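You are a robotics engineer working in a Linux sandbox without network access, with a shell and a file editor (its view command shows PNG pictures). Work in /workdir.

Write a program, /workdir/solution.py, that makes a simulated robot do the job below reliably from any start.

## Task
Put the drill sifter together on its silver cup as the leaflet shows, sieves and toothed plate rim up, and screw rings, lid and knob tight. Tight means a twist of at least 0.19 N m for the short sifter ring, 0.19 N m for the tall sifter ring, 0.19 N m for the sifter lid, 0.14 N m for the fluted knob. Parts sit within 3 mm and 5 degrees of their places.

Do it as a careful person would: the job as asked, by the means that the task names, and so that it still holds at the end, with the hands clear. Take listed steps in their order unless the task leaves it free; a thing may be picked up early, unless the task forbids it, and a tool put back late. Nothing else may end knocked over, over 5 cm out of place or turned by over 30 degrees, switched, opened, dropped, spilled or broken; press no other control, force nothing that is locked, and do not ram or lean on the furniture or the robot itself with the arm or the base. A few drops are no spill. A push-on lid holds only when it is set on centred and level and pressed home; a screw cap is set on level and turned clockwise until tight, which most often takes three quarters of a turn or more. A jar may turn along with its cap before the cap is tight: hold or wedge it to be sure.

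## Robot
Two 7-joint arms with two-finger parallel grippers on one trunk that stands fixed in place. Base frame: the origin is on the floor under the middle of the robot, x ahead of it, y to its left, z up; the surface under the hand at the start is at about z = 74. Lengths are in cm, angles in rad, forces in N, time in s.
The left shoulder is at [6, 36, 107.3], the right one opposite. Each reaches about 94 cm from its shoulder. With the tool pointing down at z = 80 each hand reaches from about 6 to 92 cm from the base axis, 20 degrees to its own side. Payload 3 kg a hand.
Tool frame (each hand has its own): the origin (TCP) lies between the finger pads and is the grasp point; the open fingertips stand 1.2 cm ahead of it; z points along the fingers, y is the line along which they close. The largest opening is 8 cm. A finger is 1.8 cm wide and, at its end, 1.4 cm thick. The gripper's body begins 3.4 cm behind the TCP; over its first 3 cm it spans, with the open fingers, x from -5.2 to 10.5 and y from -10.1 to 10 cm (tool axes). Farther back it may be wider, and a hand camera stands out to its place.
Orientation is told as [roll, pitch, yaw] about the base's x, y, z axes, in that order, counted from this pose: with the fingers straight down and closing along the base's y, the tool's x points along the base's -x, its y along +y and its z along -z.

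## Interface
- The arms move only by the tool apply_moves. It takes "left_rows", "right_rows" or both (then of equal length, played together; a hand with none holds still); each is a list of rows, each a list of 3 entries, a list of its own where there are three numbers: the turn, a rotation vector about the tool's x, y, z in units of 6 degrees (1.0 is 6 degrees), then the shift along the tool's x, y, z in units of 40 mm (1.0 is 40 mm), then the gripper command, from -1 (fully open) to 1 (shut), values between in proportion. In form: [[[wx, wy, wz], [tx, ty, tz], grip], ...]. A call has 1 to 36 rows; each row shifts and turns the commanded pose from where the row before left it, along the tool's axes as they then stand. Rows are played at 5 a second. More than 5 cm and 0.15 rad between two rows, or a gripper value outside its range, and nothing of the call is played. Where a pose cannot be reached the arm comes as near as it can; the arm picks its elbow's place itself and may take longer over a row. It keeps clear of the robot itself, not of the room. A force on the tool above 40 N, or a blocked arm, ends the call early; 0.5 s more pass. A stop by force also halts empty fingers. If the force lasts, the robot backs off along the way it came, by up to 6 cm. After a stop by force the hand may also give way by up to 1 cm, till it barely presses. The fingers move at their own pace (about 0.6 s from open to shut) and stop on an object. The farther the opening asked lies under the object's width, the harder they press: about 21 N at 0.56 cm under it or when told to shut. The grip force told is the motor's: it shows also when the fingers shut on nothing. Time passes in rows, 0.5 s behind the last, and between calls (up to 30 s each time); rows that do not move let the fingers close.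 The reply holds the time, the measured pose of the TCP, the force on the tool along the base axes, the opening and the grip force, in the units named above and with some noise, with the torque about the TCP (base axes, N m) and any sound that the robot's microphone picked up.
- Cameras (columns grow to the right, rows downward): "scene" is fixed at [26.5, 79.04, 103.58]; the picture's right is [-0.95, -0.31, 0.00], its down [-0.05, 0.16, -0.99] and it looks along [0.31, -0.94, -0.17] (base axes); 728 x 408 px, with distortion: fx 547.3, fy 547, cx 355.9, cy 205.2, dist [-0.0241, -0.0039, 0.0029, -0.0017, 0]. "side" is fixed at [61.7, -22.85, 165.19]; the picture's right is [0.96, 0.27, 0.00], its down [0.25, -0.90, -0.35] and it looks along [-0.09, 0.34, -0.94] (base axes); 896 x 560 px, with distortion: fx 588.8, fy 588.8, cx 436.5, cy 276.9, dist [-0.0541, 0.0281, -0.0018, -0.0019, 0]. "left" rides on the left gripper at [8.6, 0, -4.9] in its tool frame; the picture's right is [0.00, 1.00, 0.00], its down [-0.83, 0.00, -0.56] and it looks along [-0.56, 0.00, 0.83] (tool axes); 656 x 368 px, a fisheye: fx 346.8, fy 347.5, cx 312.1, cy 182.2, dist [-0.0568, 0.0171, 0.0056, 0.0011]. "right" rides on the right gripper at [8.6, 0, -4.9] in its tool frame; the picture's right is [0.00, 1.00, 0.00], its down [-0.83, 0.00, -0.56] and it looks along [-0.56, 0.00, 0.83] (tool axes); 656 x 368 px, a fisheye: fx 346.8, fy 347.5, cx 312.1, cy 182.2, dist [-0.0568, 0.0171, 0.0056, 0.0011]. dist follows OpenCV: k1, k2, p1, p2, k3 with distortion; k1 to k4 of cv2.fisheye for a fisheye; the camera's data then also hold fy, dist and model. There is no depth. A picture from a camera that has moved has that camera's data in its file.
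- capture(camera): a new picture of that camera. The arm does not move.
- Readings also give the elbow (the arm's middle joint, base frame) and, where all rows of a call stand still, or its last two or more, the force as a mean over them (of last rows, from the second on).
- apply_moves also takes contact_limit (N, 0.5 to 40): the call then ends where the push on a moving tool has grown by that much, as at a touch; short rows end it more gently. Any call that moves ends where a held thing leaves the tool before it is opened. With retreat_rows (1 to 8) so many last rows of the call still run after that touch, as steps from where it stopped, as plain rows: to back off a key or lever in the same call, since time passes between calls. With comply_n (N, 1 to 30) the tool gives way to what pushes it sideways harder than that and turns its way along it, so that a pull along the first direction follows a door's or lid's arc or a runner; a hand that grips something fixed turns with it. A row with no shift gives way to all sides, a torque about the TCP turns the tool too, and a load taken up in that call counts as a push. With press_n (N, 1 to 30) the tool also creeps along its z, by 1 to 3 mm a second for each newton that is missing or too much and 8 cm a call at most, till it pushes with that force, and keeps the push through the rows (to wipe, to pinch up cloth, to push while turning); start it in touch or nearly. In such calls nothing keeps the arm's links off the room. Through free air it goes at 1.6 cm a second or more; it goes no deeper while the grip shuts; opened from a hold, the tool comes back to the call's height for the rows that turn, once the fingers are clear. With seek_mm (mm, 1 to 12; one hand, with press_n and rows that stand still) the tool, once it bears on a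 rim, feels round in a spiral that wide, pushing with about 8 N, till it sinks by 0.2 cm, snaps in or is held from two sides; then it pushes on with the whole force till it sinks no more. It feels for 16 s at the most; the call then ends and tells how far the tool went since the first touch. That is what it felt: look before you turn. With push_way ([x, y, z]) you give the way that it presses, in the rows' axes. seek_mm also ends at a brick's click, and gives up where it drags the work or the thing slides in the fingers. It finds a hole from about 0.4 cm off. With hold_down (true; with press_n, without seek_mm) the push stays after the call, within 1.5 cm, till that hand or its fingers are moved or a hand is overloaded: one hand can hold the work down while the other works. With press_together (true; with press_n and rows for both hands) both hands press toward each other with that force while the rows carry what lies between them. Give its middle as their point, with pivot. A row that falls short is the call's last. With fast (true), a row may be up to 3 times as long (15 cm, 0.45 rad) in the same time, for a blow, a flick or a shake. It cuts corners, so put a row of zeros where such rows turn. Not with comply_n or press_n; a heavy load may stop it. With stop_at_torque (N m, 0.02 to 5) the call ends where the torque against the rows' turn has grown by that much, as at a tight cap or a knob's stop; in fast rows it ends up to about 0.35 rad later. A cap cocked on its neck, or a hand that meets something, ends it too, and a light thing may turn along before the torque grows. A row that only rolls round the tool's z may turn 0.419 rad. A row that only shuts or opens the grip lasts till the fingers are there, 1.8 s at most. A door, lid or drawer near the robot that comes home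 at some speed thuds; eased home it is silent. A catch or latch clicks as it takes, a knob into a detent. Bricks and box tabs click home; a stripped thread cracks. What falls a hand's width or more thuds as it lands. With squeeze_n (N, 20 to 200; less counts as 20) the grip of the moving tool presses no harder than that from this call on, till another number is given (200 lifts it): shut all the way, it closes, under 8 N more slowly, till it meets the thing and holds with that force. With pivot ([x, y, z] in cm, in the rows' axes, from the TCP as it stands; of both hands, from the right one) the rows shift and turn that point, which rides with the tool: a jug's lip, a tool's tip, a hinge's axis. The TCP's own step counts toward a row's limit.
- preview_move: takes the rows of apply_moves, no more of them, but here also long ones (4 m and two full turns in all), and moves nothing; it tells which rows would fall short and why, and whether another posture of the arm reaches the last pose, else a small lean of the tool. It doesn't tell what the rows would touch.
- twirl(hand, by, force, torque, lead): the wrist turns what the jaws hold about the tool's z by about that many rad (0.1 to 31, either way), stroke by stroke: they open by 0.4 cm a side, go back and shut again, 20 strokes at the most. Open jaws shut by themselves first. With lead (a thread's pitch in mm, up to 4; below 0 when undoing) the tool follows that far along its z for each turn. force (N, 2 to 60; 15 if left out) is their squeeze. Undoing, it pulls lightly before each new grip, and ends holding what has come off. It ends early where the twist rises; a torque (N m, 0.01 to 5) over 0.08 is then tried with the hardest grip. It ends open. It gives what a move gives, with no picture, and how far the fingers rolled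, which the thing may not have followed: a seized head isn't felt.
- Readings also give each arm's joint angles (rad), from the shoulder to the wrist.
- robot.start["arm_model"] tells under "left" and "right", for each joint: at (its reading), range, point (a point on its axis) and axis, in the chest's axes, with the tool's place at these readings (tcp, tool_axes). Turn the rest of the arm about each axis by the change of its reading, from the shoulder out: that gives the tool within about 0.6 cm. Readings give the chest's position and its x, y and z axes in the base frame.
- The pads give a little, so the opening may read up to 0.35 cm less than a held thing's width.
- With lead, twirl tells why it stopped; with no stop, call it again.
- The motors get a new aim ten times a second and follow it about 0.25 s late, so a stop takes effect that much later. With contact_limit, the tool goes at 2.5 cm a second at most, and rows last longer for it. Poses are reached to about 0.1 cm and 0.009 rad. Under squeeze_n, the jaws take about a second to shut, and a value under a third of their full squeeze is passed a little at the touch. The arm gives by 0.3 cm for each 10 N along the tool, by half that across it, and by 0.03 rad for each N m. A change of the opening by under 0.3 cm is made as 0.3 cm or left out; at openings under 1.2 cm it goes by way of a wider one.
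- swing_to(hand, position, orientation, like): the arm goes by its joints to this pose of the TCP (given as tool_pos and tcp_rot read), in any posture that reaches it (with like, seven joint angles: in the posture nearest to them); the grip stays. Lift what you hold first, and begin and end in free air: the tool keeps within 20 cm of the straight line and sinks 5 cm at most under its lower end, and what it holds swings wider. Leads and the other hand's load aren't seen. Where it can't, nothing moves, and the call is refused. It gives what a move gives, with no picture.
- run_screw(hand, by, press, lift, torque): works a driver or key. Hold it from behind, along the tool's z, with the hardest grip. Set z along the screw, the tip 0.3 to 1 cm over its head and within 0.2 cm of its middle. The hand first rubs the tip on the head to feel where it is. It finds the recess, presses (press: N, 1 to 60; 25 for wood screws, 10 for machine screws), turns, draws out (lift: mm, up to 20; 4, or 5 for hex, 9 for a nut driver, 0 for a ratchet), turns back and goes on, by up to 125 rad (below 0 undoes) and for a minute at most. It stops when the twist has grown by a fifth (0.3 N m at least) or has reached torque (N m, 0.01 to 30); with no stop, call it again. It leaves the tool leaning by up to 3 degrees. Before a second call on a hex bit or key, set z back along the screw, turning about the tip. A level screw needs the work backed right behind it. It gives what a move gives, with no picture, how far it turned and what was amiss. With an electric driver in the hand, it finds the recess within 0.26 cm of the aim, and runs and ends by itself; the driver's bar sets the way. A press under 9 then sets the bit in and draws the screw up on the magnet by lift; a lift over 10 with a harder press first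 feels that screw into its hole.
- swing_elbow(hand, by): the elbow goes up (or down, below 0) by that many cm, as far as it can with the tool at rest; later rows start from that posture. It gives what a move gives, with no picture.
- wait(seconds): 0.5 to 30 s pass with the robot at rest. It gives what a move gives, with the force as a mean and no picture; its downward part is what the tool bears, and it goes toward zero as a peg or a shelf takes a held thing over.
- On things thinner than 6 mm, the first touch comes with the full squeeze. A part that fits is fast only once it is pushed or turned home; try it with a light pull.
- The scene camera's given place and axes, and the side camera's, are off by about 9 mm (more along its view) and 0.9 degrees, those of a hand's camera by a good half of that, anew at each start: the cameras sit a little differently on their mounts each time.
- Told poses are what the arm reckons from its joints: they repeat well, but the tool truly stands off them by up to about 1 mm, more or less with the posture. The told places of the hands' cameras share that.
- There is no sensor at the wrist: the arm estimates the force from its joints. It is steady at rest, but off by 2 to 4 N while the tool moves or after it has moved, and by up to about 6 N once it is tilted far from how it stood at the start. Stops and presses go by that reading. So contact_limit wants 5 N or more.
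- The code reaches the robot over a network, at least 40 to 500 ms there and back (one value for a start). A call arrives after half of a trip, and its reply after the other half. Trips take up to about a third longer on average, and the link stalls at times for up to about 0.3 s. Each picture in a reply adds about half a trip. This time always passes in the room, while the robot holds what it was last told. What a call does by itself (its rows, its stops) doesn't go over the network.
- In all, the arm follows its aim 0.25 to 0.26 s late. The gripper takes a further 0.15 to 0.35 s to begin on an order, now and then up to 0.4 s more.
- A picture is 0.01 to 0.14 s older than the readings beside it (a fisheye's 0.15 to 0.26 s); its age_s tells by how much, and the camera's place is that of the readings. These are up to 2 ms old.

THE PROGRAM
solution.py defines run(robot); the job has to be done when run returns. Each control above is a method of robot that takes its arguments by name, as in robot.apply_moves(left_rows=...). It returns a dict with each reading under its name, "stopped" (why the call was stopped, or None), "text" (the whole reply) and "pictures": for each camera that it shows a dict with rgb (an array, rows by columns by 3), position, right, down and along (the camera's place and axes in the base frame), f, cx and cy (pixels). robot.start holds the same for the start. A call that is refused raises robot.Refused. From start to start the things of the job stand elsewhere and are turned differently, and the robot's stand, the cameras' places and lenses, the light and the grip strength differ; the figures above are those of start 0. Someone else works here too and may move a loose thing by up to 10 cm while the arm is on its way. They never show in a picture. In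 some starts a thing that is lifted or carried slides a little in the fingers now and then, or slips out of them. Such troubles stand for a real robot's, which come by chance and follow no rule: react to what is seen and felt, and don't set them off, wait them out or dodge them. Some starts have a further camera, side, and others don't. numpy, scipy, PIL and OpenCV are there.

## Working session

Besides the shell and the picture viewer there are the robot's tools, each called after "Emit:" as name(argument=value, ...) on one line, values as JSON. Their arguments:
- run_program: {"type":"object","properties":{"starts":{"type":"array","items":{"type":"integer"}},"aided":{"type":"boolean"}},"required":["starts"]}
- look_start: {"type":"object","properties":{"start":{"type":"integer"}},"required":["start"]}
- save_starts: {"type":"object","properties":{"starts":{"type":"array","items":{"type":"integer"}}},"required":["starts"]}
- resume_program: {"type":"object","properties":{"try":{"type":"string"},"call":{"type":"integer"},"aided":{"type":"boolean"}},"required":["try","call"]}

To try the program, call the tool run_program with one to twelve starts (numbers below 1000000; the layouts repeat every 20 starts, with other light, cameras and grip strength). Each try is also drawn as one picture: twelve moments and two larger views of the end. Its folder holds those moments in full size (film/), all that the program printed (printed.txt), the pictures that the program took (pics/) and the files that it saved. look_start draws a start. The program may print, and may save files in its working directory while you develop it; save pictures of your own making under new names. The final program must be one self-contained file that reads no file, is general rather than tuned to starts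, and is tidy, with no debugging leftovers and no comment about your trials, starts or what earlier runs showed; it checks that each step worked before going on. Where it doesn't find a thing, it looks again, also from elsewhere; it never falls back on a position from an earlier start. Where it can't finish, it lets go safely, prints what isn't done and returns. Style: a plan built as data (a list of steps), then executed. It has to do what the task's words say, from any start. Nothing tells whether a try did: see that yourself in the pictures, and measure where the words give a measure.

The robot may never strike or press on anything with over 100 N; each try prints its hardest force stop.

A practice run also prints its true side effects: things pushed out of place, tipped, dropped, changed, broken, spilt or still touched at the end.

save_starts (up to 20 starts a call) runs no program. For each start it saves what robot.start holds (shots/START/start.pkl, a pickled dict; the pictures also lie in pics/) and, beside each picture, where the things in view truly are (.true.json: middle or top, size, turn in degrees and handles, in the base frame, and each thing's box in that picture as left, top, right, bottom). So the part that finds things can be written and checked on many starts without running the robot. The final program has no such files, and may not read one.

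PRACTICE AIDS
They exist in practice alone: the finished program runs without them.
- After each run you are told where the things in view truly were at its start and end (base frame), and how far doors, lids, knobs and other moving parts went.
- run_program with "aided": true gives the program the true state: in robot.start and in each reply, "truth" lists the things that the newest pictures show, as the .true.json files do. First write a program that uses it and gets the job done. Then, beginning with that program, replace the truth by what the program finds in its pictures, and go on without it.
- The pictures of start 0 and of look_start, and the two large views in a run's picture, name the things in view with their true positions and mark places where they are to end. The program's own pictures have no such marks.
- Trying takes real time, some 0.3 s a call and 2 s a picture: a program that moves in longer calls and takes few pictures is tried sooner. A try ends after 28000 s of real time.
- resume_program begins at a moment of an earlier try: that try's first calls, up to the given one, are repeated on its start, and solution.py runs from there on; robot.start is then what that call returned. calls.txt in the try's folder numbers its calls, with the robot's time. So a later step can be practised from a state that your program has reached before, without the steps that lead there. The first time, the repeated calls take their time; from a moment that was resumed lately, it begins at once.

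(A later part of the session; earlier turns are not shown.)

```bash
cd /workdir/dev && cat p4_job.py
```

```text
# ---------------------------------------------------------------- the job

LOOK_HEIGHT = 5.0       # over the grip, for a close look
CARRY_HEIGHT = 5.5      # of a carried part over the table: it clears the loose parts
PEEK_HEIGHT = 8.0       # of a carried part over the stack, for the camera to see past it
HOVER = 1.5             # the least gap over the stack
RUN_PUSH, TIGHT_PUSH = 22, 29   # the push holds the cup on the table against the twist
TWIST_MARGIN = 0.02
SLIDE_NOISE = (0.25, np.inf, 0.17, np.inf, 0.08)    # a smaller change of foot or lean is no slide
PECKS = [(0, 0), (0.17, 0), (-0.17, 0), (0, 0.17), (0, -0.17)]
SEARCH_ORDER = (SHORT, LID, COARSE, FINE, PLATE, TALL, CUP, KNOB)   # the least mistakable first
SHARPEST = (PLATE, COARSE, LID, TALL, SHORT, FINE, KNOB)            # the best outline first
VANTAGES = [  # x, y toward the hand's own side, z, pitch
    [(46, 20, 108, 0.33), (50, 20, 108, 0.0), (50, -12, 108, 0.0), (46, -12, 108, 0.33)],
    [(38, 4, 106, 0.35), (55, 4, 105, 0.25), (55, 32, 105, 0.25), (38, 32, 106, 0.35)],
    [(44, -22, 112, 0.15), (60, -8, 108, 0.35), (62, 18, 108, 0.35)],
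]


def in_seat(part):
    """A part as it shows on the stack, where the neck hides the lower part of a disc."""
    radius, _, top = part.outline[0]
    return part if part.thread or part == CUP else replace(part, outline=((radius, 0.3, top),))


def gap_for(part):
    """The opening with which the fingers pass a part."""
    return 2 * part.radius + 1.4


class Room:
    """What is known of the table and the things on it, and where that leaves room for the hands."""

    def __init__(self, robot):
        self.hands = [Hand(robot, 'left'), Hand(robot, 'right')]
        self.hand = self.hands[0]       # the one at work; the other rests
        self.grasp = None
        self.table = None
        self.furniture = []
        self.places = {}                # of the cup and the loose parts
        self.upset = set()              # the loose parts that may not stand upright
        self.built = [CUP]              # the stack, from the bottom up
        self.tight = set()
        self.rise = 0.0                 # of the topmost screwed part over its tight height

    @property
    def idle(self):
        return self.hands[self.hand is self.hands[0]]

    @property
    def site(self):
        return self.places[CUP][:2]

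    def stack_top(self, built=None):
        top = (built or self.built)[-1]
        return TABLE + top.seat + top.height

    def landmark(self):
        """The part by which the stack is found, as it shows, and the height of its foot."""
        top = LID if self.built[-1] == KNOB else self.built[-1]
        return in_seat(top), TABLE + top.seat + (self.rise if top.thread and top not in self.tight else 0)

    def hold(self, part):
        """The height at which a part is gripped; the stack hangs by its topmost ring."""
        if part != CUP:
            return part.hold
        return max(ring.seat + ring.hold for ring in self.built if ring.radius == CUP.radius)

    def loose(self):
        return [part for part in self.places if part not in self.built]

    def things(self, without=None, site=None, built=None):
        """The parts as posts: as they stand, or as they would with another site or a taller stack."""
        built, posts = built or self.built, []
        for part in self.loose():
            x, y, z = self.places[part]
            if part != without and part not in built:
                posts.append((x, y, part.radius + 1, z + 2 * part.radius) if part in self.upset
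                             else (x, y, part.radius, z + part.height))
        if CUP in self.places and without != CUP:
            posts.append((*(self.site if site is None else site[:2]), CUP.radius, self.stack_top(built)))
        return posts

    def posts(self, without=None, site=None, built=None):
        return self.furniture + self.things(without, site, built)

    def on_table(self, place):
        """How far a place lies inside the table's edge."""
        return cv2.pointPolygonTest(self.table, (float(place[0]), float(place[1])), True)

    def table_grid(self, step, margin):
        grid = np.mgrid[24:90:step, -44:50:step].reshape(2, -1).T
        return np.array([(*spot, TABLE) for spot in grid if self.on_table(spot) > margin])

    def open_spots(self, part, near):
        """Spots for a part, the best first: apart from the rest, in both hands' reach and near by."""
        spots, posts = self.table_grid(2, 6), np.array(self.posts(part))
        spacing = np.minimum(distance(spots[:, None], posts).min(1), 13)
        stretch = np.maximum(np.max([distance(spots, hand.shoulder) for hand in self.hands], axis=0), 70)
        return spots[np.argsort(0.5 * stretch + 0.08 * distance(spots, near) - spacing)]

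    def routes(self, start, goal):
        """Ways from one pose to another, the most wanted first."""
        def level(of, z):
            return raised(of, max(z - of[2], 0))

        length, depth = distance(start, goal), self.grasp.depth if self.grasp else FINGERTIP
        routes = [[start, goal]] if length < 3 and np.linalg.norm((goal - start)[3:]) < 0.3 else []
        if self.grasp and length > 3:
            low, climb = TABLE + CARRY_HEIGHT + depth, max(1 - 14 / length, 0.2)
            across, things = unit(np.cross(UP, (goal - start)[:3])), np.reshape(self.things(self.grasp.part), (-1, 4))
            carries = []
            for aside in (0, -4, 4, -8, 8, -12, 12):
                vias = [start + (goal - start) * share + pose(across * aside, 0) for share in (0.2, climb)]
                route = [start, level(start, low), *(raised(via, low - via[2]) for via in vias), level(goal, low), goal]
                overhead = np.maximum(7 - distance(along_route(route[1:])[:, None], things[:-1]), 0).sum()
                if aside == 0 or all(self.on_table(via) > 6 and self.hand.reaches(via) for via in vias):
                    carries.append((overhead + 0.5 * abs(aside), route))
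            routes += [route for _, route in sorted(carries, key=lambda carry: carry[0])]
        for z in self.stack_top() + HOVER + depth + np.array([0, 4, 9, 16]):
            up, over = level(start, z), level(goal, z)
            back = (min(start[0], goal[0]) - 10, (start[1] + goal[1]) / 2, z)
            routes.append([start, up, over, goal])
            routes.append([start, up, pose(back, start[3]), pose(back, goal[3]), over, goal])
        return routes

    def travel(self, goal):
        """Take the hand, with what it holds, to a pose by a way that is clear."""
        hand, grasp = self.hand, self.grasp
        posts = self.posts(grasp and grasp.part)
        opening = 2 * grasp.part.radius if grasp else hand.opening
        routes = self.routes(hand.aim, goal)
        wanted = min(1.0, clearance([hand.aim, goal], opening, posts, grasp).min() - 0.05)
        gaps = [min(clearance(along_route(route), opening, posts, grasp).min(), wanted) for route in routes]
        hand.move(*routes[int(np.argmax(gaps))][1:], step=3.5 if grasp else 4.5)

    def upright_grip(self, part, site, built=None):
        """The room, hand and yaw with which a part is best taken and brought to the site."""
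        place, posts = self.places[part], self.posts(part, site, built)
        choices = [(-np.inf, -9.0, None, 0.0)]
        for hand in self.hands:
            if hand.reaches(place) and hand.reaches(site):
                yaws = np.linspace(*hand.yaws(place), 53)
                rooms = clearance([pose(place + UP * self.hold(part), yaw) for yaw in yaws], gap_for(part), posts)
                best = np.argmax(np.minimum(rooms, 2.0) - 0.3 * np.abs(yaws - hand.bearing(site)))
                stretch = max(distance(place, hand.shoulder), distance(site, hand.shoulder), 70)
                appeal = min(rooms[best], 1.5) + 0.4 * (hand is self.hand) - 0.1 * stretch
                choices.append((appeal, rooms[best], hand, yaws[best]))
        return max(choices, key=lambda choice: choice[0])[1:]

    def leaning_grip(self, part, lie):
        """The room, hand and pose with which a part is best gripped as it lies, to stand it up."""
        axis = lie.axis if lie.axis[2] > -0.6 else -lie.axis
        back = max((part.hold - part.height / 2) * abs(axis[2]), 0.3)
        choices = [(-np.inf, -9.0, None, None)]
        for hand in (hand for hand in self.hands if hand.reaches(lie.middle)):
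            grips = np.array([drawn_back(pitched(lie.middle, yaw, pitch), back)
                              for yaw in np.linspace(*hand.yaws(lie.middle), 53)
                              for pitch in np.linspace(-0.45, 0.45, 7)])
            x, y, z = (axis @ frame(grips)).T
            tilt = np.arctan2(x, z)
            rooms = clearance(grips, gap_for(part), self.posts(part))
            appeal = (4 * np.minimum(rooms, 0.8) - 2 * np.abs(tilt + np.clip(-tilt, *PITCHES)) - 0.5 * np.abs(tilt)
                      - 20 * np.maximum(np.abs(y) - 0.06, 0) - 2 * np.linalg.norm(grips[:, 4:], axis=1) ** 2
                      - 0.05 * np.abs(grips[:, 3] - hand.bearing(lie.middle)) + 0.1 * (hand is self.hand)
                      - 0.1 * max(distance(lie.middle, hand.shoulder), 68))
            best = np.argmax(appeal)
            choices.append((appeal[best], rooms[best], hand, grips[best]))
        return max(choices, key=lambda choice: choice[0])[1:]

    def resting_pose(self, spots):
        """The pose that stands what is held on one of these spots, as upright as the table allows."""
        hand, grasp = self.hand, self.grasp
        tilt = np.arctan2(grasp.axis[0], grasp.axis[2])
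        wanted = -tilt if abs(tilt) < 2.2 else np.pi * np.sign(tilt) - tilt
        pitch = next((pitch for pitch in np.linspace(np.clip(wanted, *PITCHES), 0, 12)
                      if clearance(grasp.resting(UP * TABLE, 0, pitch), 8, [])[0] > 0.5), 0)
        poses = []
        for spot in [spot for spot in spots if hand.reaches(spot)][:30]:
            if abs(pitch) > 0.3:        # the wrist leans best across the arm
                yaws = hand.bearing(spot) - hand.sign * np.pi / 2 + np.array([0, 0.3, -0.3])
            else:
                yaws = sorted(np.linspace(*hand.yaws(spot), 27), key=lambda yaw: abs(yaw - hand.aim[3]))
            poses += [grasp.resting(spot, yaw, pitch) for yaw in yaws]
        rooms = clearance(poses, gap_for(grasp.part), self.posts(grasp.part), table=False)
        return poses[int(np.argmax(np.minimum(rooms, 1.5)))]

    def lack_at(self, site, ahead):
        """By how much the room falls short with the stack at this site, now or also for the parts ahead."""
        spin = [pose((*site[:2], self.stack_top() + FINGERTIP), yaw) for yaw in np.linspace(-np.pi, np.pi, 32)]
        rooms = [clearance(spin, 7, self.posts(CUP)).min(), self.on_table(site) - 3.5,
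                 REACH - min(distance(site, hand.shoulder) for hand in self.hands)]
        rooms += [self.upright_grip(PARTS[i], site, PARTS[:i])[0] for i in range(len(self.built), len(PARTS))
                  if ahead and PARTS[i] in self.places]
        return np.maximum((1.0 if ahead else 0.4) - np.array(rooms), 0).sum()


class Eyes(Room):
    """Finding things with the hands' cameras."""

    def use(self, hand):
        """Give the work to this hand."""
        if hand is not self.hand:
            self.travel(self.hand.rest)
            self.hand = hand
        if not hand.calibrated:
            self.calibrate()

    def reach_for(self, place):
        """Give the work to a hand that reaches this place well."""
        self.use(min(self.hands, key=lambda hand: max(distance(place, hand.shoulder), 72) - (hand is self.hand)))

    def spot_parts(self, views):
        """The places of the stack and of the loose parts that these views show standing upright."""
        low, high = np.maximum(self.table.min(0) - 2, -44), self.table.max(0) + 2
        places, posts = {}, []
        for part in (part for part in SEARCH_ORDER if part not in self.built[1:]):
            shape, z = self.landmark() if part == CUP else (part, TABLE)
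            found = [view.find(shape, z, (low + high) / 2, (high - low) / 2, posts) for view in views]
            found = [(seen.match - 0.004 * distance(seen.foot, view.origin), *seen.foot[:2])
                     for seen, view in zip(found, views) if seen and self.on_table(seen.foot) > -1.5]
            if found:
                places[part] = np.array([*max(found)[1:], TABLE])
                posts.append((*places[part][:2], part.radius, z + shape.height))
        return places

    def look_over(self):
        """Look over the table, from more sides where something is missing; tells whether the stack shows."""
        views, places = [], {}
        wanted = [CUP] + [part for part in PARTS[len(self.built):] if part not in self.upset or part not in self.places]
        for vantages in VANTAGES:
            for x, y, z, pitch in vantages:
                self.travel(pitched((x, y * self.hand.sign, z), 0, pitch))
                views.append(self.hand.look())
            if not self.furniture:
                self.table, leaflet = find_table(views), find_leaflet(views)
                if self.table is None or leaflet is None:
                    continue
                cabinet = [(x, self.table[:, 1].max() + 9, 2.0, TABLE + 8) for x in range(20, 100, 2)]
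                self.furniture = cabinet + leaflet_posts(leaflet)
            places = self.spot_parts(views)
            if all(part in places for part in wanted):
                break
        if not self.furniture:
            raise Trouble('the table and the leaflet were not found')
        self.places.update(places)
        for part in (part for part in wanted[1:] if part not in places):
            self.upset.add(part)
            self.places[part] = find_blob(views, part, self.table_grid(0.6, 0), self.posts(part))
        return CUP in places

    def pictures_round(self, foot):
        """Pictures of a place from as many sides as there is room for, and the yaws they span."""
        hand, posts, poses = self.hand, self.posts(), []
        low, high = hand.yaws(foot)
        for turn, aside, height in ((0, 0, 16), (-1.2, 0, 8), (0, -5, 8), (0, 5, 8), (1.2, 0, 8)):
            wanted = np.clip(hand.bearing(foot) / 2 + turn, low, high)
            options = [pose(foot + about_z(yaw) @ (-back, aside, height + lift), yaw)
                       for lift, back in ((0, 0), (3, 0), (7, 0), (5, 4), (9, 8), (13, 0))
                       for yaw in np.linspace(wanted, wanted - turn * 0.5, 4)]
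            poses += [p for p in options if hand.reaches(p) and clearance(p, 8, posts)[0] > 1.5][:1]
        pictures = []
        for goal in poses:
            self.travel(goal)
            pictures.append(hand.picture())
        return pictures, np.ptp([p[3] for p in poses] or [0])

    def calibrate(self):
        """Find how the hand's camera sits, from pictures of one part taken round about it."""
        hand = self.hand
< truncated lines 273-354 >
...n)[:, 2] @ frame(now)
        self.grasp = Grasp(part, (foot - now[:3]) @ frame(now) * (1, 0, 1), np.array([0, np.arctan2(*axis[::2])]))

    def take(self, part, site):
        """Grip a part that stands upright, with a hand that can bring it to the site."""
        for _ in range(4):
            room, hand, yaw = self.upright_grip(part, site)
            if room < 0.3 and part == CUP:
                break
            if room < 0.3:
                self.shift(part, Lie(self.places[part] + UP * part.height / 2, UP))
                continue
            self.use(hand)
            hand.opening = gap_for(part)
            shape, z = self.landmark() if part == CUP else (part, TABLE)
            near = self.places[part]
            self.travel(pose(near + UP * (self.hold(part) + LOOK_HEIGHT), yaw))
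            view = hand.look()
            seen = view.find(shape, z, near[:2], (13, 13), self.things(part) if shape in (CUP, KNOB) else ())
            if not seen:
                raise Trouble(f'the {part.name} is not where it was')
            self.places[part] = foot = np.array([*seen.foot[:2], TABLE])
            if distance(foot, near) < 1.5:
                if part != CUP and part not in self.examined and not looks_upright(view, part, seen):
                    self.upset.add(part)
                    raise Trouble(f'the {part.name} may not stand upright')
                self.close_fingers(part, pose(foot + UP * self.hold(part), yaw), foot, (0, 0))
                return
        raise Trouble(f'there is no room to take the {part.name}')

    def gauge_grasp(self):
        """Note how the part shows in the fingers, and so where the camera sees their middle."""
        hand, grasp = self.hand, self.grasp
        grasp.bias = self.look_at_grasp(hand.look())
        if grasp.part != KNOB or not hand.middles:
            hand.middles.append(np.clip(grasp.bias[1], -0.25, 0.25))
        grasp.foot[1] = np.median(hand.middles)
        grasp.bias[1] -= grasp.foot[1]

    def release(self):
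        """Open the fingers, and note the part where they leave it."""
        hand, grasp = self.hand, self.grasp
        now = hand.measured()
        self.places[grasp.part] = now[:3] + frame(now) @ grasp.middle - UP * grasp.part.height / 2
        self.grasp = None
        hand.grip(gap_for(grasp.part))

    def set_down(self, spots):
        """Put what is held on the first of these spots that has room."""
        hand, part = self.hand, self.grasp.part
        goal = self.resting_pose(spots)
        self.travel(raised(goal, CARRY_HEIGHT))
        hand.lower(raised(goal, 0.8), feel=1.4, limit=8 + 6 * np.linalg.norm(goal[4:]))
        self.release()
        self.places[part][2] = TABLE
        hand.move(drawn_back(hand.aim, LOOK_HEIGHT))

    def turn_over(self):
        """Pass a part that is held upside down to the other hand, which faces this one."""
        giver, taker, part = self.hand, self.idle, self.grasp.part
        middle = np.array([max(48, self.table[:, 0].min() + 9), 0, 102])

        def beside(hand):
            return pose(middle + (0, 12 * hand.sign, 0), -np.pi / 4)

        def facing(hand):
            return drawn_back(pose(middle, -np.pi / 4, (-hand.sign * np.pi / 2, 0)), part.hold - part.height / 2)

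        self.travel(beside(giver))
        giver.move(facing(giver))
        try:
            taker.opening = 8.0
            taker.move(drawn_back(facing(taker), 8))
            if not taker.lower(facing(taker), limit=14):
                taker.grip(0)
            if not taker.holds(part):
                raise Trouble(f'the {part.name} could not be passed on')
            self.hand, self.grasp = taker, Grasp(part, -UP * part.hold, np.zeros(2))
        finally:
            self.idle.grip(8.0)
            self.idle.move(drawn_back(self.idle.aim, 8), self.idle.rest)
            self.hand.move(beside(self.hand))

    def shift(self, part, lie):
        """Grip a part as it lies, and stand it on an open spot, as upright as one move can."""
        room, hand, grip = self.leaning_grip(part, lie)
        if room < 0.05:
            if not self.make_room(ahead=True):
                raise Trouble(f'there is no room to take the {part.name}')
            return
        self.use(hand)
        hand.opening = gap_for(part)
        self.travel(drawn_back(grip, LOOK_HEIGHT))
        foot, lean = lie.middle - lie.axis * part.height / 2, lean_of(lie.axis)
        seen = fit([hand.look()], part, foot, (1, 1, 0.05, 0, 0), lean, gate=0.9)
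        if seen.cover < 0.4 or distance(seen.foot, foot) > 1.8:
            raise Trouble(f'the {part.name} is not where it was')
        self.close_fingers(part, grip + pose(seen.foot - foot, 0), seen.foot, lean)
        hand.move(drawn_back(hand.aim, 3))
        if self.grasp.axis[2] < -0.95:
            self.turn_over()
        self.set_down(self.open_spots(part, lie.middle))

    def stand_up(self, part):
        """See to it that a part stands upright; tells whether it does so in its seat on the stack."""
        for _ in range(6):
            if part not in self.upset:
                return False
            lie = self.examine(part)
            self.places[part] = foot = lie.middle - UP * part.height / 2
            tilt, height = np.linalg.norm(lean_of(lie.axis)), foot[2] - TABLE
            alone = all(distance(foot, self.places[other]) > 2 for other in self.loose() if other != part)
            if tilt < 0.1 and height < 0.5:
                foot[2] = TABLE
                self.upset.remove(part)
                self.examined.add(part)
            elif alone and tilt < (0.2 if part.thread else 0.1) and -0.5 < height - part.seat < (1.3 if part.thread else 0.5):
                return True
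            else:
                self.shift(part, lie)
        raise Trouble(f'the {part.name} could not be stood up')

    def make_room(self, ahead):
        """Move the stack if that gives room that is lacking; tells whether it was moved."""
        lack = self.lack_at(self.site, ahead)
        if lack == 0:
            return False
        spots = [spot for spot in self.open_spots(CUP, self.site)
                 if any(hand.reaches(spot) and hand.reaches(self.site) for hand in self.hands)][:80]
        lacks = [self.lack_at(spot, ahead=True) for spot in spots]
        if not spots or self.lack_at(spots[np.argmin(lacks)], ahead) > lack - 0.15:
            return False
        self.take(CUP, spots[np.argmin(lacks)])
        self.set_down([spots[np.argmin(lacks)]])
        return True

    def let_go(self):
        """After a trouble: lift the hand, and put down what it still holds."""
        hand, part = self.hand, self.grasp and self.grasp.part
        hand.rows, hand.aim = [], hand.measured()
        hand.add(drawn_back(hand.aim, 4), step=1.5)
        hand.play(guarded=False)
        if part and part != CUP:
            self.upset.add(part)
        if part and hand.holds(part):
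            self.set_down(self.open_spots(part, hand.aim))
        elif part:
            self.release()
            over_stack = part != CUP and distance(self.places[part], self.site) < 7
            self.places[part][2] = self.stack_top() if over_stack else TABLE


class Job(Handling):
    """The steps of the plan."""

    def __init__(self, robot):
        super().__init__(robot)
        self.examined = set()           # the loose parts that were found upright from several sides
        self.turned = {}                # how far each part was turned since it was set on

    def is_done(self, action, part):
        if action == 'survey':
            return CUP in self.places and all(hand.calibrated for hand in self.hands)
        return part in (self.tight if action == 'screw_tight' else self.built)

    def survey(self, _):
        """Find the table, the leaflet and the parts, and how the hands' cameras sit."""
        self.idle.move(self.idle.rest)
        if not self.look_over():
            raise Trouble('the cup was not found')
        self.use(self.hand)
        self.use(self.idle)

    def seat(self, part):
        """Fetch a part and let it go in its seat on the stack.

        A ring or the lid is let go just over its thread: held, it would jerk the stack as the
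        thread takes, and toss the disc under it.
        """
        self.make_room(ahead=len(self.built) == 1)
        self.take(part, self.site)
        self.gauge_grasp()
        hand, top = self.hand, self.stack_top()
        bottom = TABLE + part.seat + (THREAD_DEPTH if part.thread else 0)
        over_disc = self.built[-1].outline == DISC

        def over(site, z):
            return self.grasp.upright((*site, z), hand.bearing(self.site))

        def seated():
            now = hand.measured()
            height = (now[:3] + frame(now) @ self.grasp.foot)[2] - bottom
            return height < 0.58 if over_disc else height < 0.15 and hand.reading['stopped'] is not None

        for _ in range(2):
            self.follow_slide(self.look_at_stack(lambda site: over(site, top + PEEK_HEIGHT)))
            hand.lower(over(self.site, top + HOVER))
            for offset in PECKS if over_disc else PECKS[:1]:
                site = self.site + about_z(hand.bearing(self.site))[:2, :2] @ offset
                hand.add(over(site, top + 0.5), step=0.5)
                touched = hand.lower(over(site, top + 0.2), top + 0.2 - bottom + (-0.35 if over_disc else 0.5), limit=6)
                if touched and not over_disc and not seated():
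                    hand.add_rest(3)
                    hand.play(press_n=6, seek_mm=4)
                if seated():
                    self.release()
                    self.turned[part] = 0.0
                    return
                hand.lift(over(site, top + 0.5)[2])
        raise Trouble(f'the {part.name} does not go into its seat')

    def sits(self, part):
        """Whether the part that was just let go sits level on the stack."""
        hand, z = self.hand, TABLE + part.seat + (THREAD_DEPTH if part.thread else 0)
        hand.move(raised(hand.aim, LOOK_HEIGHT))
        view = hand.look()
        seen = view.find(in_seat(part), z, self.places[part][:2], (8, 8) if part != KNOB else (2, 2))
        if not seen:
            return False
        self.places[part][:2] = seen.foot[:2]
        seen = fit([view], in_seat(part), seen.foot, (0.5, 0.5, 0.3, 0.1, 0.1))
        return seen.cover > 0.55 and abs(seen.foot[2] - z) < 0.5 and np.linalg.norm(seen.lean) < 0.12

    def put_on(self, part):
        """Lay a disc into the neck of the stack, or set a part on the start of its thread."""
        if not self.stand_up(part):
            self.seat(part)
            if not self.sits(part):
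                self.upset.add(part)
                if not self.stand_up(part):
                    raise Trouble(f'the {part.name} did not stay in its seat')
        self.places[CUP][:2] = self.places.pop(part)[:2]
        self.upset.discard(part)
        self.built.append(part)
        if part.thread:
            self.rise = THREAD_DEPTH * max(1 - self.turned.setdefault(part, 0.0) / part.thread.length, 0)

    def screw_tight(self, part):
        """Run the topmost part down its thread, wring it, and try that it resists."""
        self.make_room(ahead=False)
        self.reach_for(self.site)
        twist = part.thread.twist + TWIST_MARGIN
        for _ in range(12):
            left = part.thread.length - self.turned[part]
            if left > 0.5:
                self.stroke(part, RUN_PUSH, min(left, 2 * ROLL_SPAN), stop_at_torque=0.25)
        wrung = False
        for _ in range(16):
            resists = self.stroke(part, TIGHT_PUSH, 1.0, stop_at_torque=max(twist, 0.21)) < 0.5
            resists = resists and 'torque' in self.hand.stop
            if resists and wrung:
                break
            wrung = resists and self.stroke(part, TIGHT_PUSH, 1.0) > 0.8
        else:
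            raise Trouble(f'the {part.name} does not get tight')
        if self.rise > 0.2:
            raise Trouble(f'the {part.name} jams before it is down')
        self.tight.add(part)

    def stroke(self, part, push, angle, **options):
        """Press the fingertips on the part and turn clockwise; gives how far they turned."""
        hand, thread = self.hand, part.thread
        face = TABLE + part.seat + self.rise + thread.face + FINGERTIP
        low, high = hand.yaws(self.site)
        yaw = np.clip(hand.bearing(self.site) + angle / 2, low + angle, high)
        if distance(hand.aim, self.site) < 1.5 and hand.aim[2] > face + 2:
            hand.opening = thread.spread
            hand.add_roll(yaw)
            hand.play()
        self.look_at_stack(lambda site: pose((*site, face + 2.5), yaw))
        if hand.opening != thread.spread:
            hand.grip(thread.spread)
        hand.add(pose((*self.site, face + 0.5), yaw), step=0.5)
        hand.add(raised(hand.aim, -0.5 - 0.02 * push), step=0.3)
        aim = hand.aim
        if not hand.play(contact_limit=push):
            hand.aim = aim
        inward = unit(hand.shoulder - self.site) * SPREAD * push
        hand.add(hand.aim + pose((*inward, 0), 0), step=SPREAD * push / 2)
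        hand.add_roll(yaw - angle, 0.3 if push == RUN_PUSH else 0.1)
        sunk = face - hand.press(push, **options)
        turned = yaw - hand.aim[3]
        hand.lift(face + 2.5)
        hand.play()
        if abs(sunk) > 0.6:
            self.doubt_top()
            raise Trouble(f'the {part.name} is not on its thread')
        self.rise -= sunk
        self.turned[part] += turned
        return turned

    def doubt_top(self):
        """Count the topmost part as loose again, so that it is examined before the job goes on."""
        part = self.built.pop()
        self.places[part] = self.places[CUP] + UP * part.seat
        self.upset.add(part)

    def recover(self):
        """After a trouble: let go, and look how things stand now."""
        self.let_go()
        if self.furniture and not self.look_over() and len(self.built) > 1:
            covered = self.upset & set(PARTS[len(self.built):][:1])
            if self.built[-1] not in self.tight and not covered:
                self.doubt_top()


def run(robot):
    job = Job(robot)
    troubles = collections.Counter()
    undone, troubled = PLAN, False
    while undone and troubles[undone[0]] < TRIES:
        action, part = step = undone[0]
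        try:
            if troubled:
                job.recover()
            else:
                getattr(job, action)(part)
            troubled = False
        except (Trouble, robot.Refused) as trouble:
            print(f'{action}: {trouble}')
            troubles[step] += 1
            troubled = True
        undone = [step for step in PLAN if not job.is_done(*step)]
    try:
        job.let_go()
        job.travel(job.hand.rest)
    except (Trouble, robot.Refused) as trouble:
        print(f'withdraw: {trouble}')
    for action, part in undone:
        print('not done:', action, part.name if part else '')
```

```bash
cd /workdir/dev && cat wrap.py build.sh u18.py d.py show.sh
```

```text
# ======================================================== development wrapper
import pickle as _pk, sys as _sys, traceback as _tb
_N = {'cup':'sifter cup','fine sieve':'fine sieve','short ring':'short sifter ring','coarse sieve':'coarse sieve','tall ring':'tall sifter ring','toothed plate':'toothed plate','lid':'sifter lid','knob':'fluted knob'}
class _Robot:
    def __init__(s, robot):
        s.robot=robot; s.start=robot.start; s.Refused=robot.Refused; s.T={}; s.log=[]; s.n=0; s.time=0; s.job=None; s.q=None; s.note(robot.start); s.last=robot.start
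    def note(s, r):
        for t in r.get('truth') or []:
            o=s.T.get(t['name']); s.T[t['name']]=t
            held=s.job and s.job.grasp and _N[s.job.grasp.part.name]==t['name']
            if held and 'time' in r:
                h=s.job.hand; keep=h.reading; h.reading=r; now=h.measured(); h.reading=keep
                q=np.r_[(np.array(t['centre'])-now[:3])@frame(now),t['tilt']/15]
                if s.q is not None and s.q[0]==t['name'] and np.abs(q-s.q[1]).max()>.22: print(f"   ^ call {s.n} {s.where()[-2:]}: {t['name']} in hand {_f(s.q[1])} -> {_f(q)}")
                s.q=(t['name'],q)
            if o and not held and not (s.job and s.job.grasp and s.job.grasp.part==CUP) and np.linalg.norm(np.subtract(o['centre'],t['centre']))>1.2: print(f"   ~ call {s.n}: {t['name']} {o['centre']} -> {t['centre']} tilt {t['tilt']}")
    def where(s): return [f.name for f in _tb.extract_stack() if f.name not in('wrapped','where','capture','apply_moves','<module>','run','_inner','play','finish','look','picture')][-3:]
    def apply_moves(s, **k):
        s.n+=1; r=s.robot.apply_moves(**k); s.time=r['time']; s.note(r); s.last=r
        s.log.append(dict(n=s.n,kind='move',at=s.where(),r={a:b for a,b in r.items() if a not in('text','truth')},T=dict(s.T),aim=s.job and s.job.hand.aim.copy(),side=s.job and s.job.hand.side))
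        odd=[l for l in r['text'].split('\n') if 'sound' in l or 'reach' in l or 'short' in l]
        if odd or r['stopped'] and 'contact_limit' not in k and 'stop_at_torque' not in k: print(f'   ! call {s.n} {s.where()}',r['stopped'],odd)
        return r
    def capture(s, **k):
        s.n+=1; r=s.robot.capture(**k); s.note(r); j=s.job
        p=dict(r['pictures'][k['camera']]); p['rgb']=cv2.imencode('.png',p['rgb'])[1]
        s.log.append(dict(n=s.n,kind='pic',at=s.where(),pic=p,T=dict(s.T),mount=j.hand.mount.copy(),side=j.hand.side,tool=j.hand.measured(),built=[q.name for q in j.built],site=j.places.get(CUP,np.zeros(3)).copy(),
            grasp=j.grasp and (j.grasp.part.name,j.grasp.foot.copy(),j.grasp.lean.copy(),j.grasp.bias.copy())))
        return r
    def __getattr__(s, a): return getattr(s.robot, a)
_R=None
def _f(v,k=2): return np.round(np.asarray(v,float),k).tolist()
def _t(p):
    t=_R.T.get(_N[p.name]); return f"{p.name[:6]}{t['centre'][:2]} z{t['foot_top_z'][0]} t{t['tilt']} y{t['yaw']:.0f}" if t else ''
def _rel(a,b):
    return round((_R.T[_N[a.name]]['yaw']-_R.T[_N[b.name]]['yaw']+180)%360-180) if _R.T else 0
_UNDER={SHORT:CUP,TALL:SHORT,LID:TALL,KNOB:LID}; _REL0={}
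def _hook(cls,name,after):
    if not hasattr(cls,name): return
    f=getattr(cls,name)
    def wrapped(*a,**k):
        r=f(*a,**k)
        try: after(r,*a,**k)
        except Exception as e: print('hook',name,repr(e))
        return r
    setattr(cls,name,wrapped)
def _p(tag,*a): print(f'[{_R.n} t{_R.time:.0f}] {tag}',*a)
def _h(j): h=j.hand; return f"F{h.read('wrist_force')[2]} M{h.read('moment')[2]}"
def _next(j): return PARTS[min(len(j.built),7)]
def _seat(r,j,p,*a):
    if p in _UNDER: _REL0[p]=_rel(p,_UNDER[p])
    _p('seat',j.hand.side,'est',_f(j.places[p]),_t(p),_t(CUP),'under',_t(j.built[-1]))
def _slack(p): return f"{p.name[:4]}{(_rel(p,_UNDER[p])-_REL0[p]+180)%360-180:+d}" if p in _REL0 else ''
_hook(Job,'survey',lambda r,j,*a:_p('survey',*[f"{p.name[:5]}{_f(j.places[p][:2],1)}" + (f"e{distance(j.places[p],_R.T[_N[p.name]]['centre']):.1f}" if _N[p.name] in _R.T else '') for p in j.places],'leaf',_f(j.furniture[40][:2],1) if len(j.furniture)>40 else None,_f(j.furniture[-13][:2],1),_R.T.get('leaflet',{}).get('centre')))
_hook(Job,'calibrate',lambda r,j:_p('cal',j.hand.side,_f(j.hand.mount[:3]),_f(np.degrees(j.hand.mount[3:]))))
_hook(Job,'close_fingers',lambda r,j,p,f,*a,**k:_p('grip',j.hand.side,p.name,r,_f(f),_t(p),'w',j.hand.read('width'),j.hand.read('grasp_force'),j.grasp and _f(j.grasp.bias)))
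_hook(Job,'look_at_grasp',lambda r,j,v:(np.linalg.norm(r[:3])>.15 or abs(r[4])>.07) and j.grasp.bias.any() and _p('  slide',_f(r),_t(j.grasp.part)))
_hook(Job,'set_down',lambda r,j,*a:_p('set down',_f(a[0]),_t(CUP)))
_hook(Job,'search',lambda r,j,p:_p('searched',p.name,_f(j.places[p]),_t(p)))
_hook(Job,'seat',_seat)
def _lower(r,h,g,*a,**k):
    j=_R.job
    if 'seat' in _R.where()[-2:] and j.grasp:
        a,b=_R.T[_N[j.grasp.part.name]],_R.T[_N['cup']]; d=np.subtract(a['centre'],b['centre'])@frame(h.aim)
        if 'limit' in k: _p('  peck',r,'off',_f(d[:2],1),'z',a['foot_top_z'][0],'t',a['tilt'],b['tilt'],'est',round(j.grasp.place(h.measured())[2],2))
_hook(Hand,'lower',_lower)
_hook(Job,'stroke',lambda r,j,p,push,a,**k:_p(f'  s{push}',f'a{a:.1f} h{j.rise:.2f} left{j.to_turn:.1f}',_slack(p),'e',_f(np.subtract(_R.T[_N['cup']]['centre'][:2],j.site),1),'cupyaw',_R.T[_N['cup']]['yaw'],k.get('stop_at_torque',''),r and r[11:17]+('T' if 'torque' in r else 'F')))
_hook(Job,'lay_in',lambda r,j,p:_p('DONE',_t(p),'site',_f(j.site),_t(CUP)))
_hook(Job,'screw_tight',lambda r,j,p:_p('DONE',_t(p),*map(_slack,_REL0),'site',_f(j.site),_t(CUP)))
_init=Job.__init__
def _newinit(j,robot): _init(j,robot); _R.job=j
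Job.__init__=_newinit
_inner=run
def run(robot):
    global _R
    _R=_Robot(robot)
    import io,contextlib
    out=io.StringIO()
    with contextlib.redirect_stdout(out):
        try: _inner(_R)
        except Exception: print(_tb.format_exc())
        print('END',*map(_slack,_REL0),[p.name[:5] for p in _R.job.built])
    open('dev.txt','w').write(out.getvalue()); _pk.dump(_R.log,open('dev.pkl','wb'))
    print(out.getvalue().strip().split('\n')[-1])
#!/bin/bash
cd /workdir/dev; cat p1_head.py p2_vision.py p3_move.py p4_job.py > main.py
if [ "$1" = final ]; then cp main.py ../solution.py; else cat main.py $1 wrap.py > ../solution.py; fi
python -m pyflakes main.py 2>/dev/null; python -c "exec(open('/workdir/solution.py').read())"
from d import *
import collections
from u13 import shots,which
res=collections.defaultdict(list)
for name,L in load('02[2359]_*'):
    for e in L:
        if e['kind']=='pic' and e['at'][-2:]==['take','close_look']:
            p=min(PARTS[1:],key=lambda p:distance(e['tool'],e['T'][NAME[p]]['centre'])); t=e['T'][NAME[p]]
            if distance(e['tool'],t['centre'])>1.5 or t['foot_top_z'][0]>74.2 or t['tilt']: continue
            v=view(e); s=v.find(p,74,t['centre'][:2],(3,3)); res[p.name].append((s.cover,looks_upright(v,p,s)))
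for k,a in res.items(): a=np.array(a); print(k,len(a),'cover min',np.sort(a[:,0])[:3].round(2),'upright',int(a[:,1].sum()))
for name,g in shots('029_*'):
    p=which(g); t=g[-1]['T'][NAME[p]]; v=view(g[1]); s=v.find(p,74,t['centre'][:2],(3,3)); print(p.name[:5],t['tilt'],s and (round(float(s.cover),2),bool(looks_upright(v,p,s))),end=' | ')
import sys,time,glob,pickle; sys.path.insert(0,'/workdir/dev')
import numpy as np, cv2
from main import *
from data import sheet
NAME={CUP:'sifter cup',FINE:'fine sieve',SHORT:'short sifter ring',COARSE:'coarse sieve',TALL:'tall sifter ring',PLATE:'toothed plate',LID:'sifter lid',KNOB:'fluted knob'}
P={p.name:p for p in PARTS}
def load(pat):
    for d in sorted(glob.glob('/workdir/runs/'+pat)):
        try: L=pickle.load(open(d+'/dev.pkl','rb'))
        except Exception: continue
        yield d.split('/')[-1],L
def pic(e):
    p=dict(e['pic']); p['rgb']=cv2.imdecode(p['rgb'],1); return p
def view(e): return View(pic(e),e['mount'])
def truth(e,p):
    t=e['T'][NAME[p]]; return np.array([*t['centre'][:2],t['foot_top_z'][0]])
def overlay(v,p,s,half=40,zoom=4,txt=''):
    c=v.pixels(s.foot+UP*p.height/2)
    gx,gy=np.meshgrid((np.arange(2*half*zoom)+.5)/zoom-half+c[0],(np.arange(2*half*zoom)+.5)/zoom-half+c[1])
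    px=np.dstack([gx,gy]); im=np.clip(sample(v.rgb,px)*300,0,255).astype(np.uint8)
    o=(v.outside(p,s.foot,s.lean,v.rays(px.reshape(-1,2))).reshape(gx.shape)<0).astype(np.uint8)
    im[o>cv2.erode(o,None)]=255
    for q in v.border(p.colour)[0]:
        u=((q-c+half)*zoom-.5).round().astype(int)
        if 0<=u[0]<im.shape[1] and 0<=u[1]<im.shape[0]: im[u[1],u[0]]=(0,255,255) if p.colour not in('teal','green') else (255,0,0)
    cv2.putText(im,f'{s.cover:.2f} {txt}',(5,15),0,.5,(255,255,255)); return im
#!/bin/bash
# show.sh RUN [regex to drop]
for d in /workdir/runs/$1*; do echo "== ${d##*_}"; grep -v "survey\| cal \|${2:-zzzz}" $d/dev.txt | cut -c1-${W:-170} | head -${N:-200}; done
```

```bash
cd /workdir/dev && sed -n 262,362p p4_job.py; cat u13.py; wc -l p*.py
```

```text
                       for yaw in np.linspace(wanted, wanted - turn * 0.5, 4)]
            poses += [p for p in options if hand.reaches(p) and clearance(p, 8, posts)[0] > 1.5][:1]
        pictures = []
        for goal in poses:
            self.travel(goal)
            pictures.append(hand.picture())
        return pictures, np.ptp([p[3] for p in poses] or [0])

    def calibrate(self):
        """Find how the hand's camera sits, from pictures of one part taken round about it."""
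        hand = self.hand
        parts = [part for part in SHARPEST if part in self.loose() and part not in self.upset]
        parts = [part for part in parts if hand.reaches(self.places[part])]
        for part in sorted(parts, key=lambda part: self.cramped(self.places[part])):
            pictures, span = self.pictures_round(self.places[part])
            if len(pictures) >= 4 and span > 1.3:
                mount, misfit = solve_mount(pictures, part, self.places[part])
                if misfit < 0.06:
                    hand.mount, hand.calibrated = mount, True
                    return
        raise Trouble(f'the {hand.side} camera could not be calibrated')

    def cramped(self, place):
        """Whether the leaflet keeps the hand from turning over this place."""
        return clearance([pose(place + UP * 11, yaw) for yaw in (-1, 0, 1)], 8, self.furniture).min() < 1.5

    def examine(self, part):
        """Find how a part lies, whichever way that is."""
        for _ in range(3):
            near = self.places[part]
            self.reach_for(near)
            views = [View(picture, self.hand.mount) for picture in self.pictures_round(near)[0]]
            if len(views) < 2:
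                break
            spots = self.table_grid(0.5, 0)
            self.places[part] = find_blob(views, part, spots[distance(spots, near) < 15], self.posts(part))
            if distance(self.places[part], near) < 3.5:
                lie = find_lie(views, part, self.places[part] + UP * part.height / 2)
                if lie:
                    return lie
                break
        del self.places[part]
        raise Trouble(f'the {part.name} is not where it was')

    def look_at_stack(self, pose_over):
        """Find the stack exactly, from the pose that is wanted over it; gives the last view."""
        shape, z = self.landmark()
        for _ in range(4):
            self.travel(pose_over(self.site))
            view, near = self.hand.look(), self.site
            seen = view.find(shape, z, near, (13, 13), self.things(CUP) if shape == CUP else ())
            if not seen:
                break
            self.places[CUP] = np.array([*seen.foot[:2], TABLE])
            if distance(seen.foot, near) < 1.2:
                return view
            if not self.hand.reaches(self.site) or self.lack_at(self.site, ahead=False) > 1:
                break
        raise Trouble('the stack is not where it was')

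    def look_at_grasp(self, view):
        """How far the part has slid and tipped in the fingers from where it is believed to be."""
        now, grasp = self.hand.measured(), self.grasp
        seen = fit([view.in_frame(now[:3], frame(now))], grasp.part, grasp.foot + grasp.bias[:3],
                   (0.5, 0.2, 0.5, 0, 0.15), grasp.lean + grasp.bias[3:], gate=0.6)
        return np.r_[seen.foot - grasp.foot, seen.lean - grasp.lean] - grasp.bias

    def follow_slide(self, view):
        """Allow for a slide of the part in the fingers (the knob does not show against the pads)."""
        grasp = self.grasp
        if not self.hand.holds(grasp.part):
            raise Trouble(f'the {grasp.part.name} has slipped')
        if grasp.part != KNOB:
            change = self.look_at_grasp(view)
            slid = np.abs(change) > SLIDE_NOISE
            slid[0] |= slid[4]
            grasp.foot, grasp.lean = grasp.foot + (change * slid)[:3], grasp.lean + (change * slid)[3:]


class Handling(Eyes):
    """Taking things, standing them up and putting them down."""

    def close_fingers(self, part, grip, foot, lean):
        """Go down to the grip and shut the fingers on a part that has this foot and lean."""
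        hand = self.hand
        if hand.lower(grip, limit=8 + 10 * np.linalg.norm(grip[4:])):
            raise Trouble(f'something is in the way to the {part.name}')
        hand.grip(0)
        if not hand.holds(part):
            hand.grip(gap_for(part))
            raise Trouble(f'the {part.name} could not be gripped')
        now = hand.measured()
        axis = leaning(lean)[:, 2] @ frame(now)
        self.grasp = Grasp(part, (foot - now[:3]) @ frame(now) * (1, 0, 1), np.array([0, np.arctan2(*axis[::2])]))

    def take(self, part, site):
        """Grip a part that stands upright, with a hand that can bring it to the site."""
        for _ in range(4):
            room, hand, yaw = self.upright_grip(part, site)
            if room < 0.3 and part == CUP:
                break
from d import *
def shots(pat):
    for name,L in load(pat):
        group=[]
        for i,e in enumerate(L):
            if e['kind']=='pic' and e['at'][-2:]==['shoot','pictures_round']: group.append(e)
            elif group and 'pictures_round' not in e['at']: yield name,group; group=[]
        if group: yield name,group
def which(g):
    t=np.mean([e['tool'][:2] for e in g[:2]],0); return min(PARTS,key=lambda p:distance(t,g[-1]['T'][NAME[p]]['centre']))
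def crop(v,c,half=75):
    u=v.pixels(np.array(c,float)); gx,gy=np.meshgrid(np.arange(-half,half)+u[0],np.arange(-half,half)+u[1]); return np.clip(sample(v.rgb,np.dstack([gx,gy]))*330,0,255).astype(np.uint8)
if __name__=='__main__':
    ims=[]
    for name,g in shots('02[89]_*'):
        p=which(g); t=g[-1]['T'][NAME[p]]
        if p in(TALL,SHORT): continue
        for e in (g[0],g[1],g[-1]): ims.append(crop(view(e),t['centre']))
    sheet(ims,'a',9)
   73 p1_head.py
  352 p2_vision.py
  227 p3_move.py
  683 p4_job.py
 1335 total
```

```bash
cd /workdir/dev && sed -i 's/(3,3))/(9,9))/g' u18.py && time python u18.py
```

```text
fine sieve 24 cover min [0.96 0.96 0.97] upright 24
short ring 24 cover min [0.88 0.88 0.93] upright 24
coarse sieve 18 cover min [0.97 0.98 0.99] upright 18
tall ring 18 cover min [0.96 0.98 0.99] upright 18
toothed plate 11 cover min [1. 1. 1.] upright 11
lid 15 cover min [0.94 0.94 0.94] upright 15
knob 15 cover min [0.87 0.91 0.91] upright 15
lid 180 None | coars 180 (1.0, False) | knob 180 (0.8, False) | knob 90 (0.52, False) | tall  180 (0.53, False) | tall  90 None | knob 180 (0.88, False) | knob 90 (0.6, False) | tooth 180 (1.0, False) | lid 180 None | short 179 (0.63, False) | short 180 (0.57, False) | lid 180 None | coars 180 (1.0, False) | knob 180 (0.88, False) | knob 90 (0.69, False) | tall  180 (0.6, False) | tall  90 None | lid 180 None | coars 180 (1.0, False) | knob 180 (0.83, False) | knob 90 (0.63, False) | tall  180 (0.66, False) | tall  90 None | lid 180 None | coars 180 (1.0, False) | knob 180 (0.89, False) | knob 90 (0.67, False) | tall  180 (0.56, False) | tall  90 None | 
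real	0m13.308s
user	0m12.446s
sys	0m0.696s
```

```bash
cd /workdir/dev && sed -n '/def seat/,$p' old/p4_job.py
```

```text
    def seat(self, part):
        """Fetch a part and let it go in its seat on the stack.

        A ring or the lid is let go just over its thread: held, it would jerk the stack as the
        thread takes, and toss the disc under it.
        """
        self.make_room()
        self.take(part, self.site)
        hand, top = self.hand, self.stack_top()
        bottom = TABLE + part.seat + (THREAD_DEPTH if part.thread else 0)
        over_disc = self.built[-1].outline == DISC

        def over(site, z):
            return self.grasp.pose((*site, z), hand.bearing(self.site))

        def seated():
            return self.grasp.place(hand.measured())[2] - bottom < (0.58 if over_disc else 0.15)

        for _ in range(3):
            self.follow_slide(self.look_at_stack(*self.landmark(), lambda site: over(site, top + PEEK_HEIGHT)))
            hand.lower(over(self.site, top + HOVER))
            hand.look()
            for offset in PECKS if over_disc else PECKS[:1]:
                site = self.site + about_z(hand.bearing(self.site))[:2, :2] @ offset
                hand.add(over(site, top + 0.5), step=0.5)
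                hand.lower(over(site, top + 0.2), top + 0.2 - bottom + (-0.35 if over_disc else 0.5), limit=6)
                if not seated() and not over_disc:
                    hand.add_rest(3)
                    hand.play(press_n=6, seek_mm=4)
                if seated():
                    self.release()
                    self.places[CUP][:2] = self.places[part][:2]
                    return
                hand.lift(over(site, top + 0.5)[2])
        raise Trouble(f'the {part.name} does not go into its seat')

    def lay_in(self, part):
        """Lay a sieve or the plate into the neck at the top of the stack."""
        self.seat(part)
        near = np.array([*self.site, TABLE + part.seat])
        view = self.close_look(part, near, self.hand.aim[3])
        seen = view.fit(disc_in_neck(part), near, (0.5, 0.5, 0.3, 0.1, 0.1))
        if seen.cover < 0.55 or abs(seen.foot[2] - near[2]) > 0.5 or np.linalg.norm(seen.lean) > 0.15:
            self.places[part] = seen.foot
            raise Trouble(f'the {part.name} does not lie in its seat')
        self.built.append(part)
        del self.places[part]

    def set_on(self, part):
        """Set a ring, the lid or the knob on the start of its thread."""
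        self.seat(part)
        del self.places[part]
        self.built.append(part)
        self.rise, self.to_turn = THREAD_DEPTH, part.thread.turns * 2 * np.pi

    def screw_tight(self, part):
        """Run the topmost part down its thread, wring it, and try that it resists."""
        n = 0
        while self.to_turn > 0.5:
            self.stroke(part, RUN_PUSH, min(self.to_turn, 2 * ROLL_SPAN), stop_at_torque=0.25)
            n += 1
            if n == 2:
                self.stroke(part, TIGHT_PUSH, 1.0, stop_at_torque=TEST_TWIST)
        wrung = False
        for _ in range(12):
            resists = 'torque' in (self.stroke(part, TIGHT_PUSH, 1.0, stop_at_torque=TEST_TWIST) or '')
            if resists and wrung:
                break
            wrung = resists and not self.stroke(part, TIGHT_PUSH, 1.0)
        else:
            raise Trouble(f'the {part.name} does not get tight')
        if self.rise > 0.2:
            raise Trouble(f'the {part.name} jams before it is down')

    def stroke(self, part, push, angle, **options):
        """Press the fingertips on the part and turn clockwise; gives the reason if that was stopped."""
        hand, thread = self.hand, part.thread
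        foot = TABLE + part.seat + self.rise
        face = foot + thread.face + FINGERTIP
        low, high = hand.yaws(self.site)
        yaw = np.clip(hand.bearing(self.site) + angle / 2, low + angle, high)
        if distance(hand.aim, self.site) < 1.5:
            hand.lift(face + 2.5)
            hand.opening = thread.spread
            hand.add_roll(yaw)
            hand.play()
        self.look_at_stack(*self.landmark(), lambda site: pose((*site, face + 2.5), yaw))
        hand.add(pose((*self.site, face + 0.5), yaw), step=0.5)
        hand.add(raised(hand.aim, -0.5 - 0.02 * push), step=0.3)
        aim = hand.aim
        if not hand.play(contact_limit=push):
            hand.aim = aim
        hand.add_rest(2)
        hand.add_roll(yaw - angle, 0.3 if push == RUN_PUSH else 0.1)
        self.rise += hand.press(push, **options) - face
        self.to_turn -= yaw - hand.aim[3]
        stopped = hand.reading['stopped']
        hand.lift(face + 2.5)
        hand.play()
        return stopped

    def let_go(self):
        """After a trouble: stand what is still held on the table, and lift the hand."""
        hand = self.hand
        hand.rows, hand.aim = [], hand.measured()
        if self.grasp:
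            part = self.grasp.part
            if self.holds(part):
                self.set_down(self.places[part], hand.aim[3])
            else:
                self.release()
                self.places[part][2] = TABLE
        hand.lift(hand.aim[2] + 3)
        hand.play()


def run(robot):
    job = Job(robot)
    for index, (action, part) in enumerate(PLAN):
        for attempt in range(3):
            try:
                if attempt:
                    job.let_go()
                    job.search(CUP)
                getattr(job, action)(*([part] if part else []))
                break
            except Trouble as trouble:
                print(f'{action}: {trouble}')
                if action == 'screw_tight':
                    return
        else:
            return
    job.travel(job.hand.rest)
```

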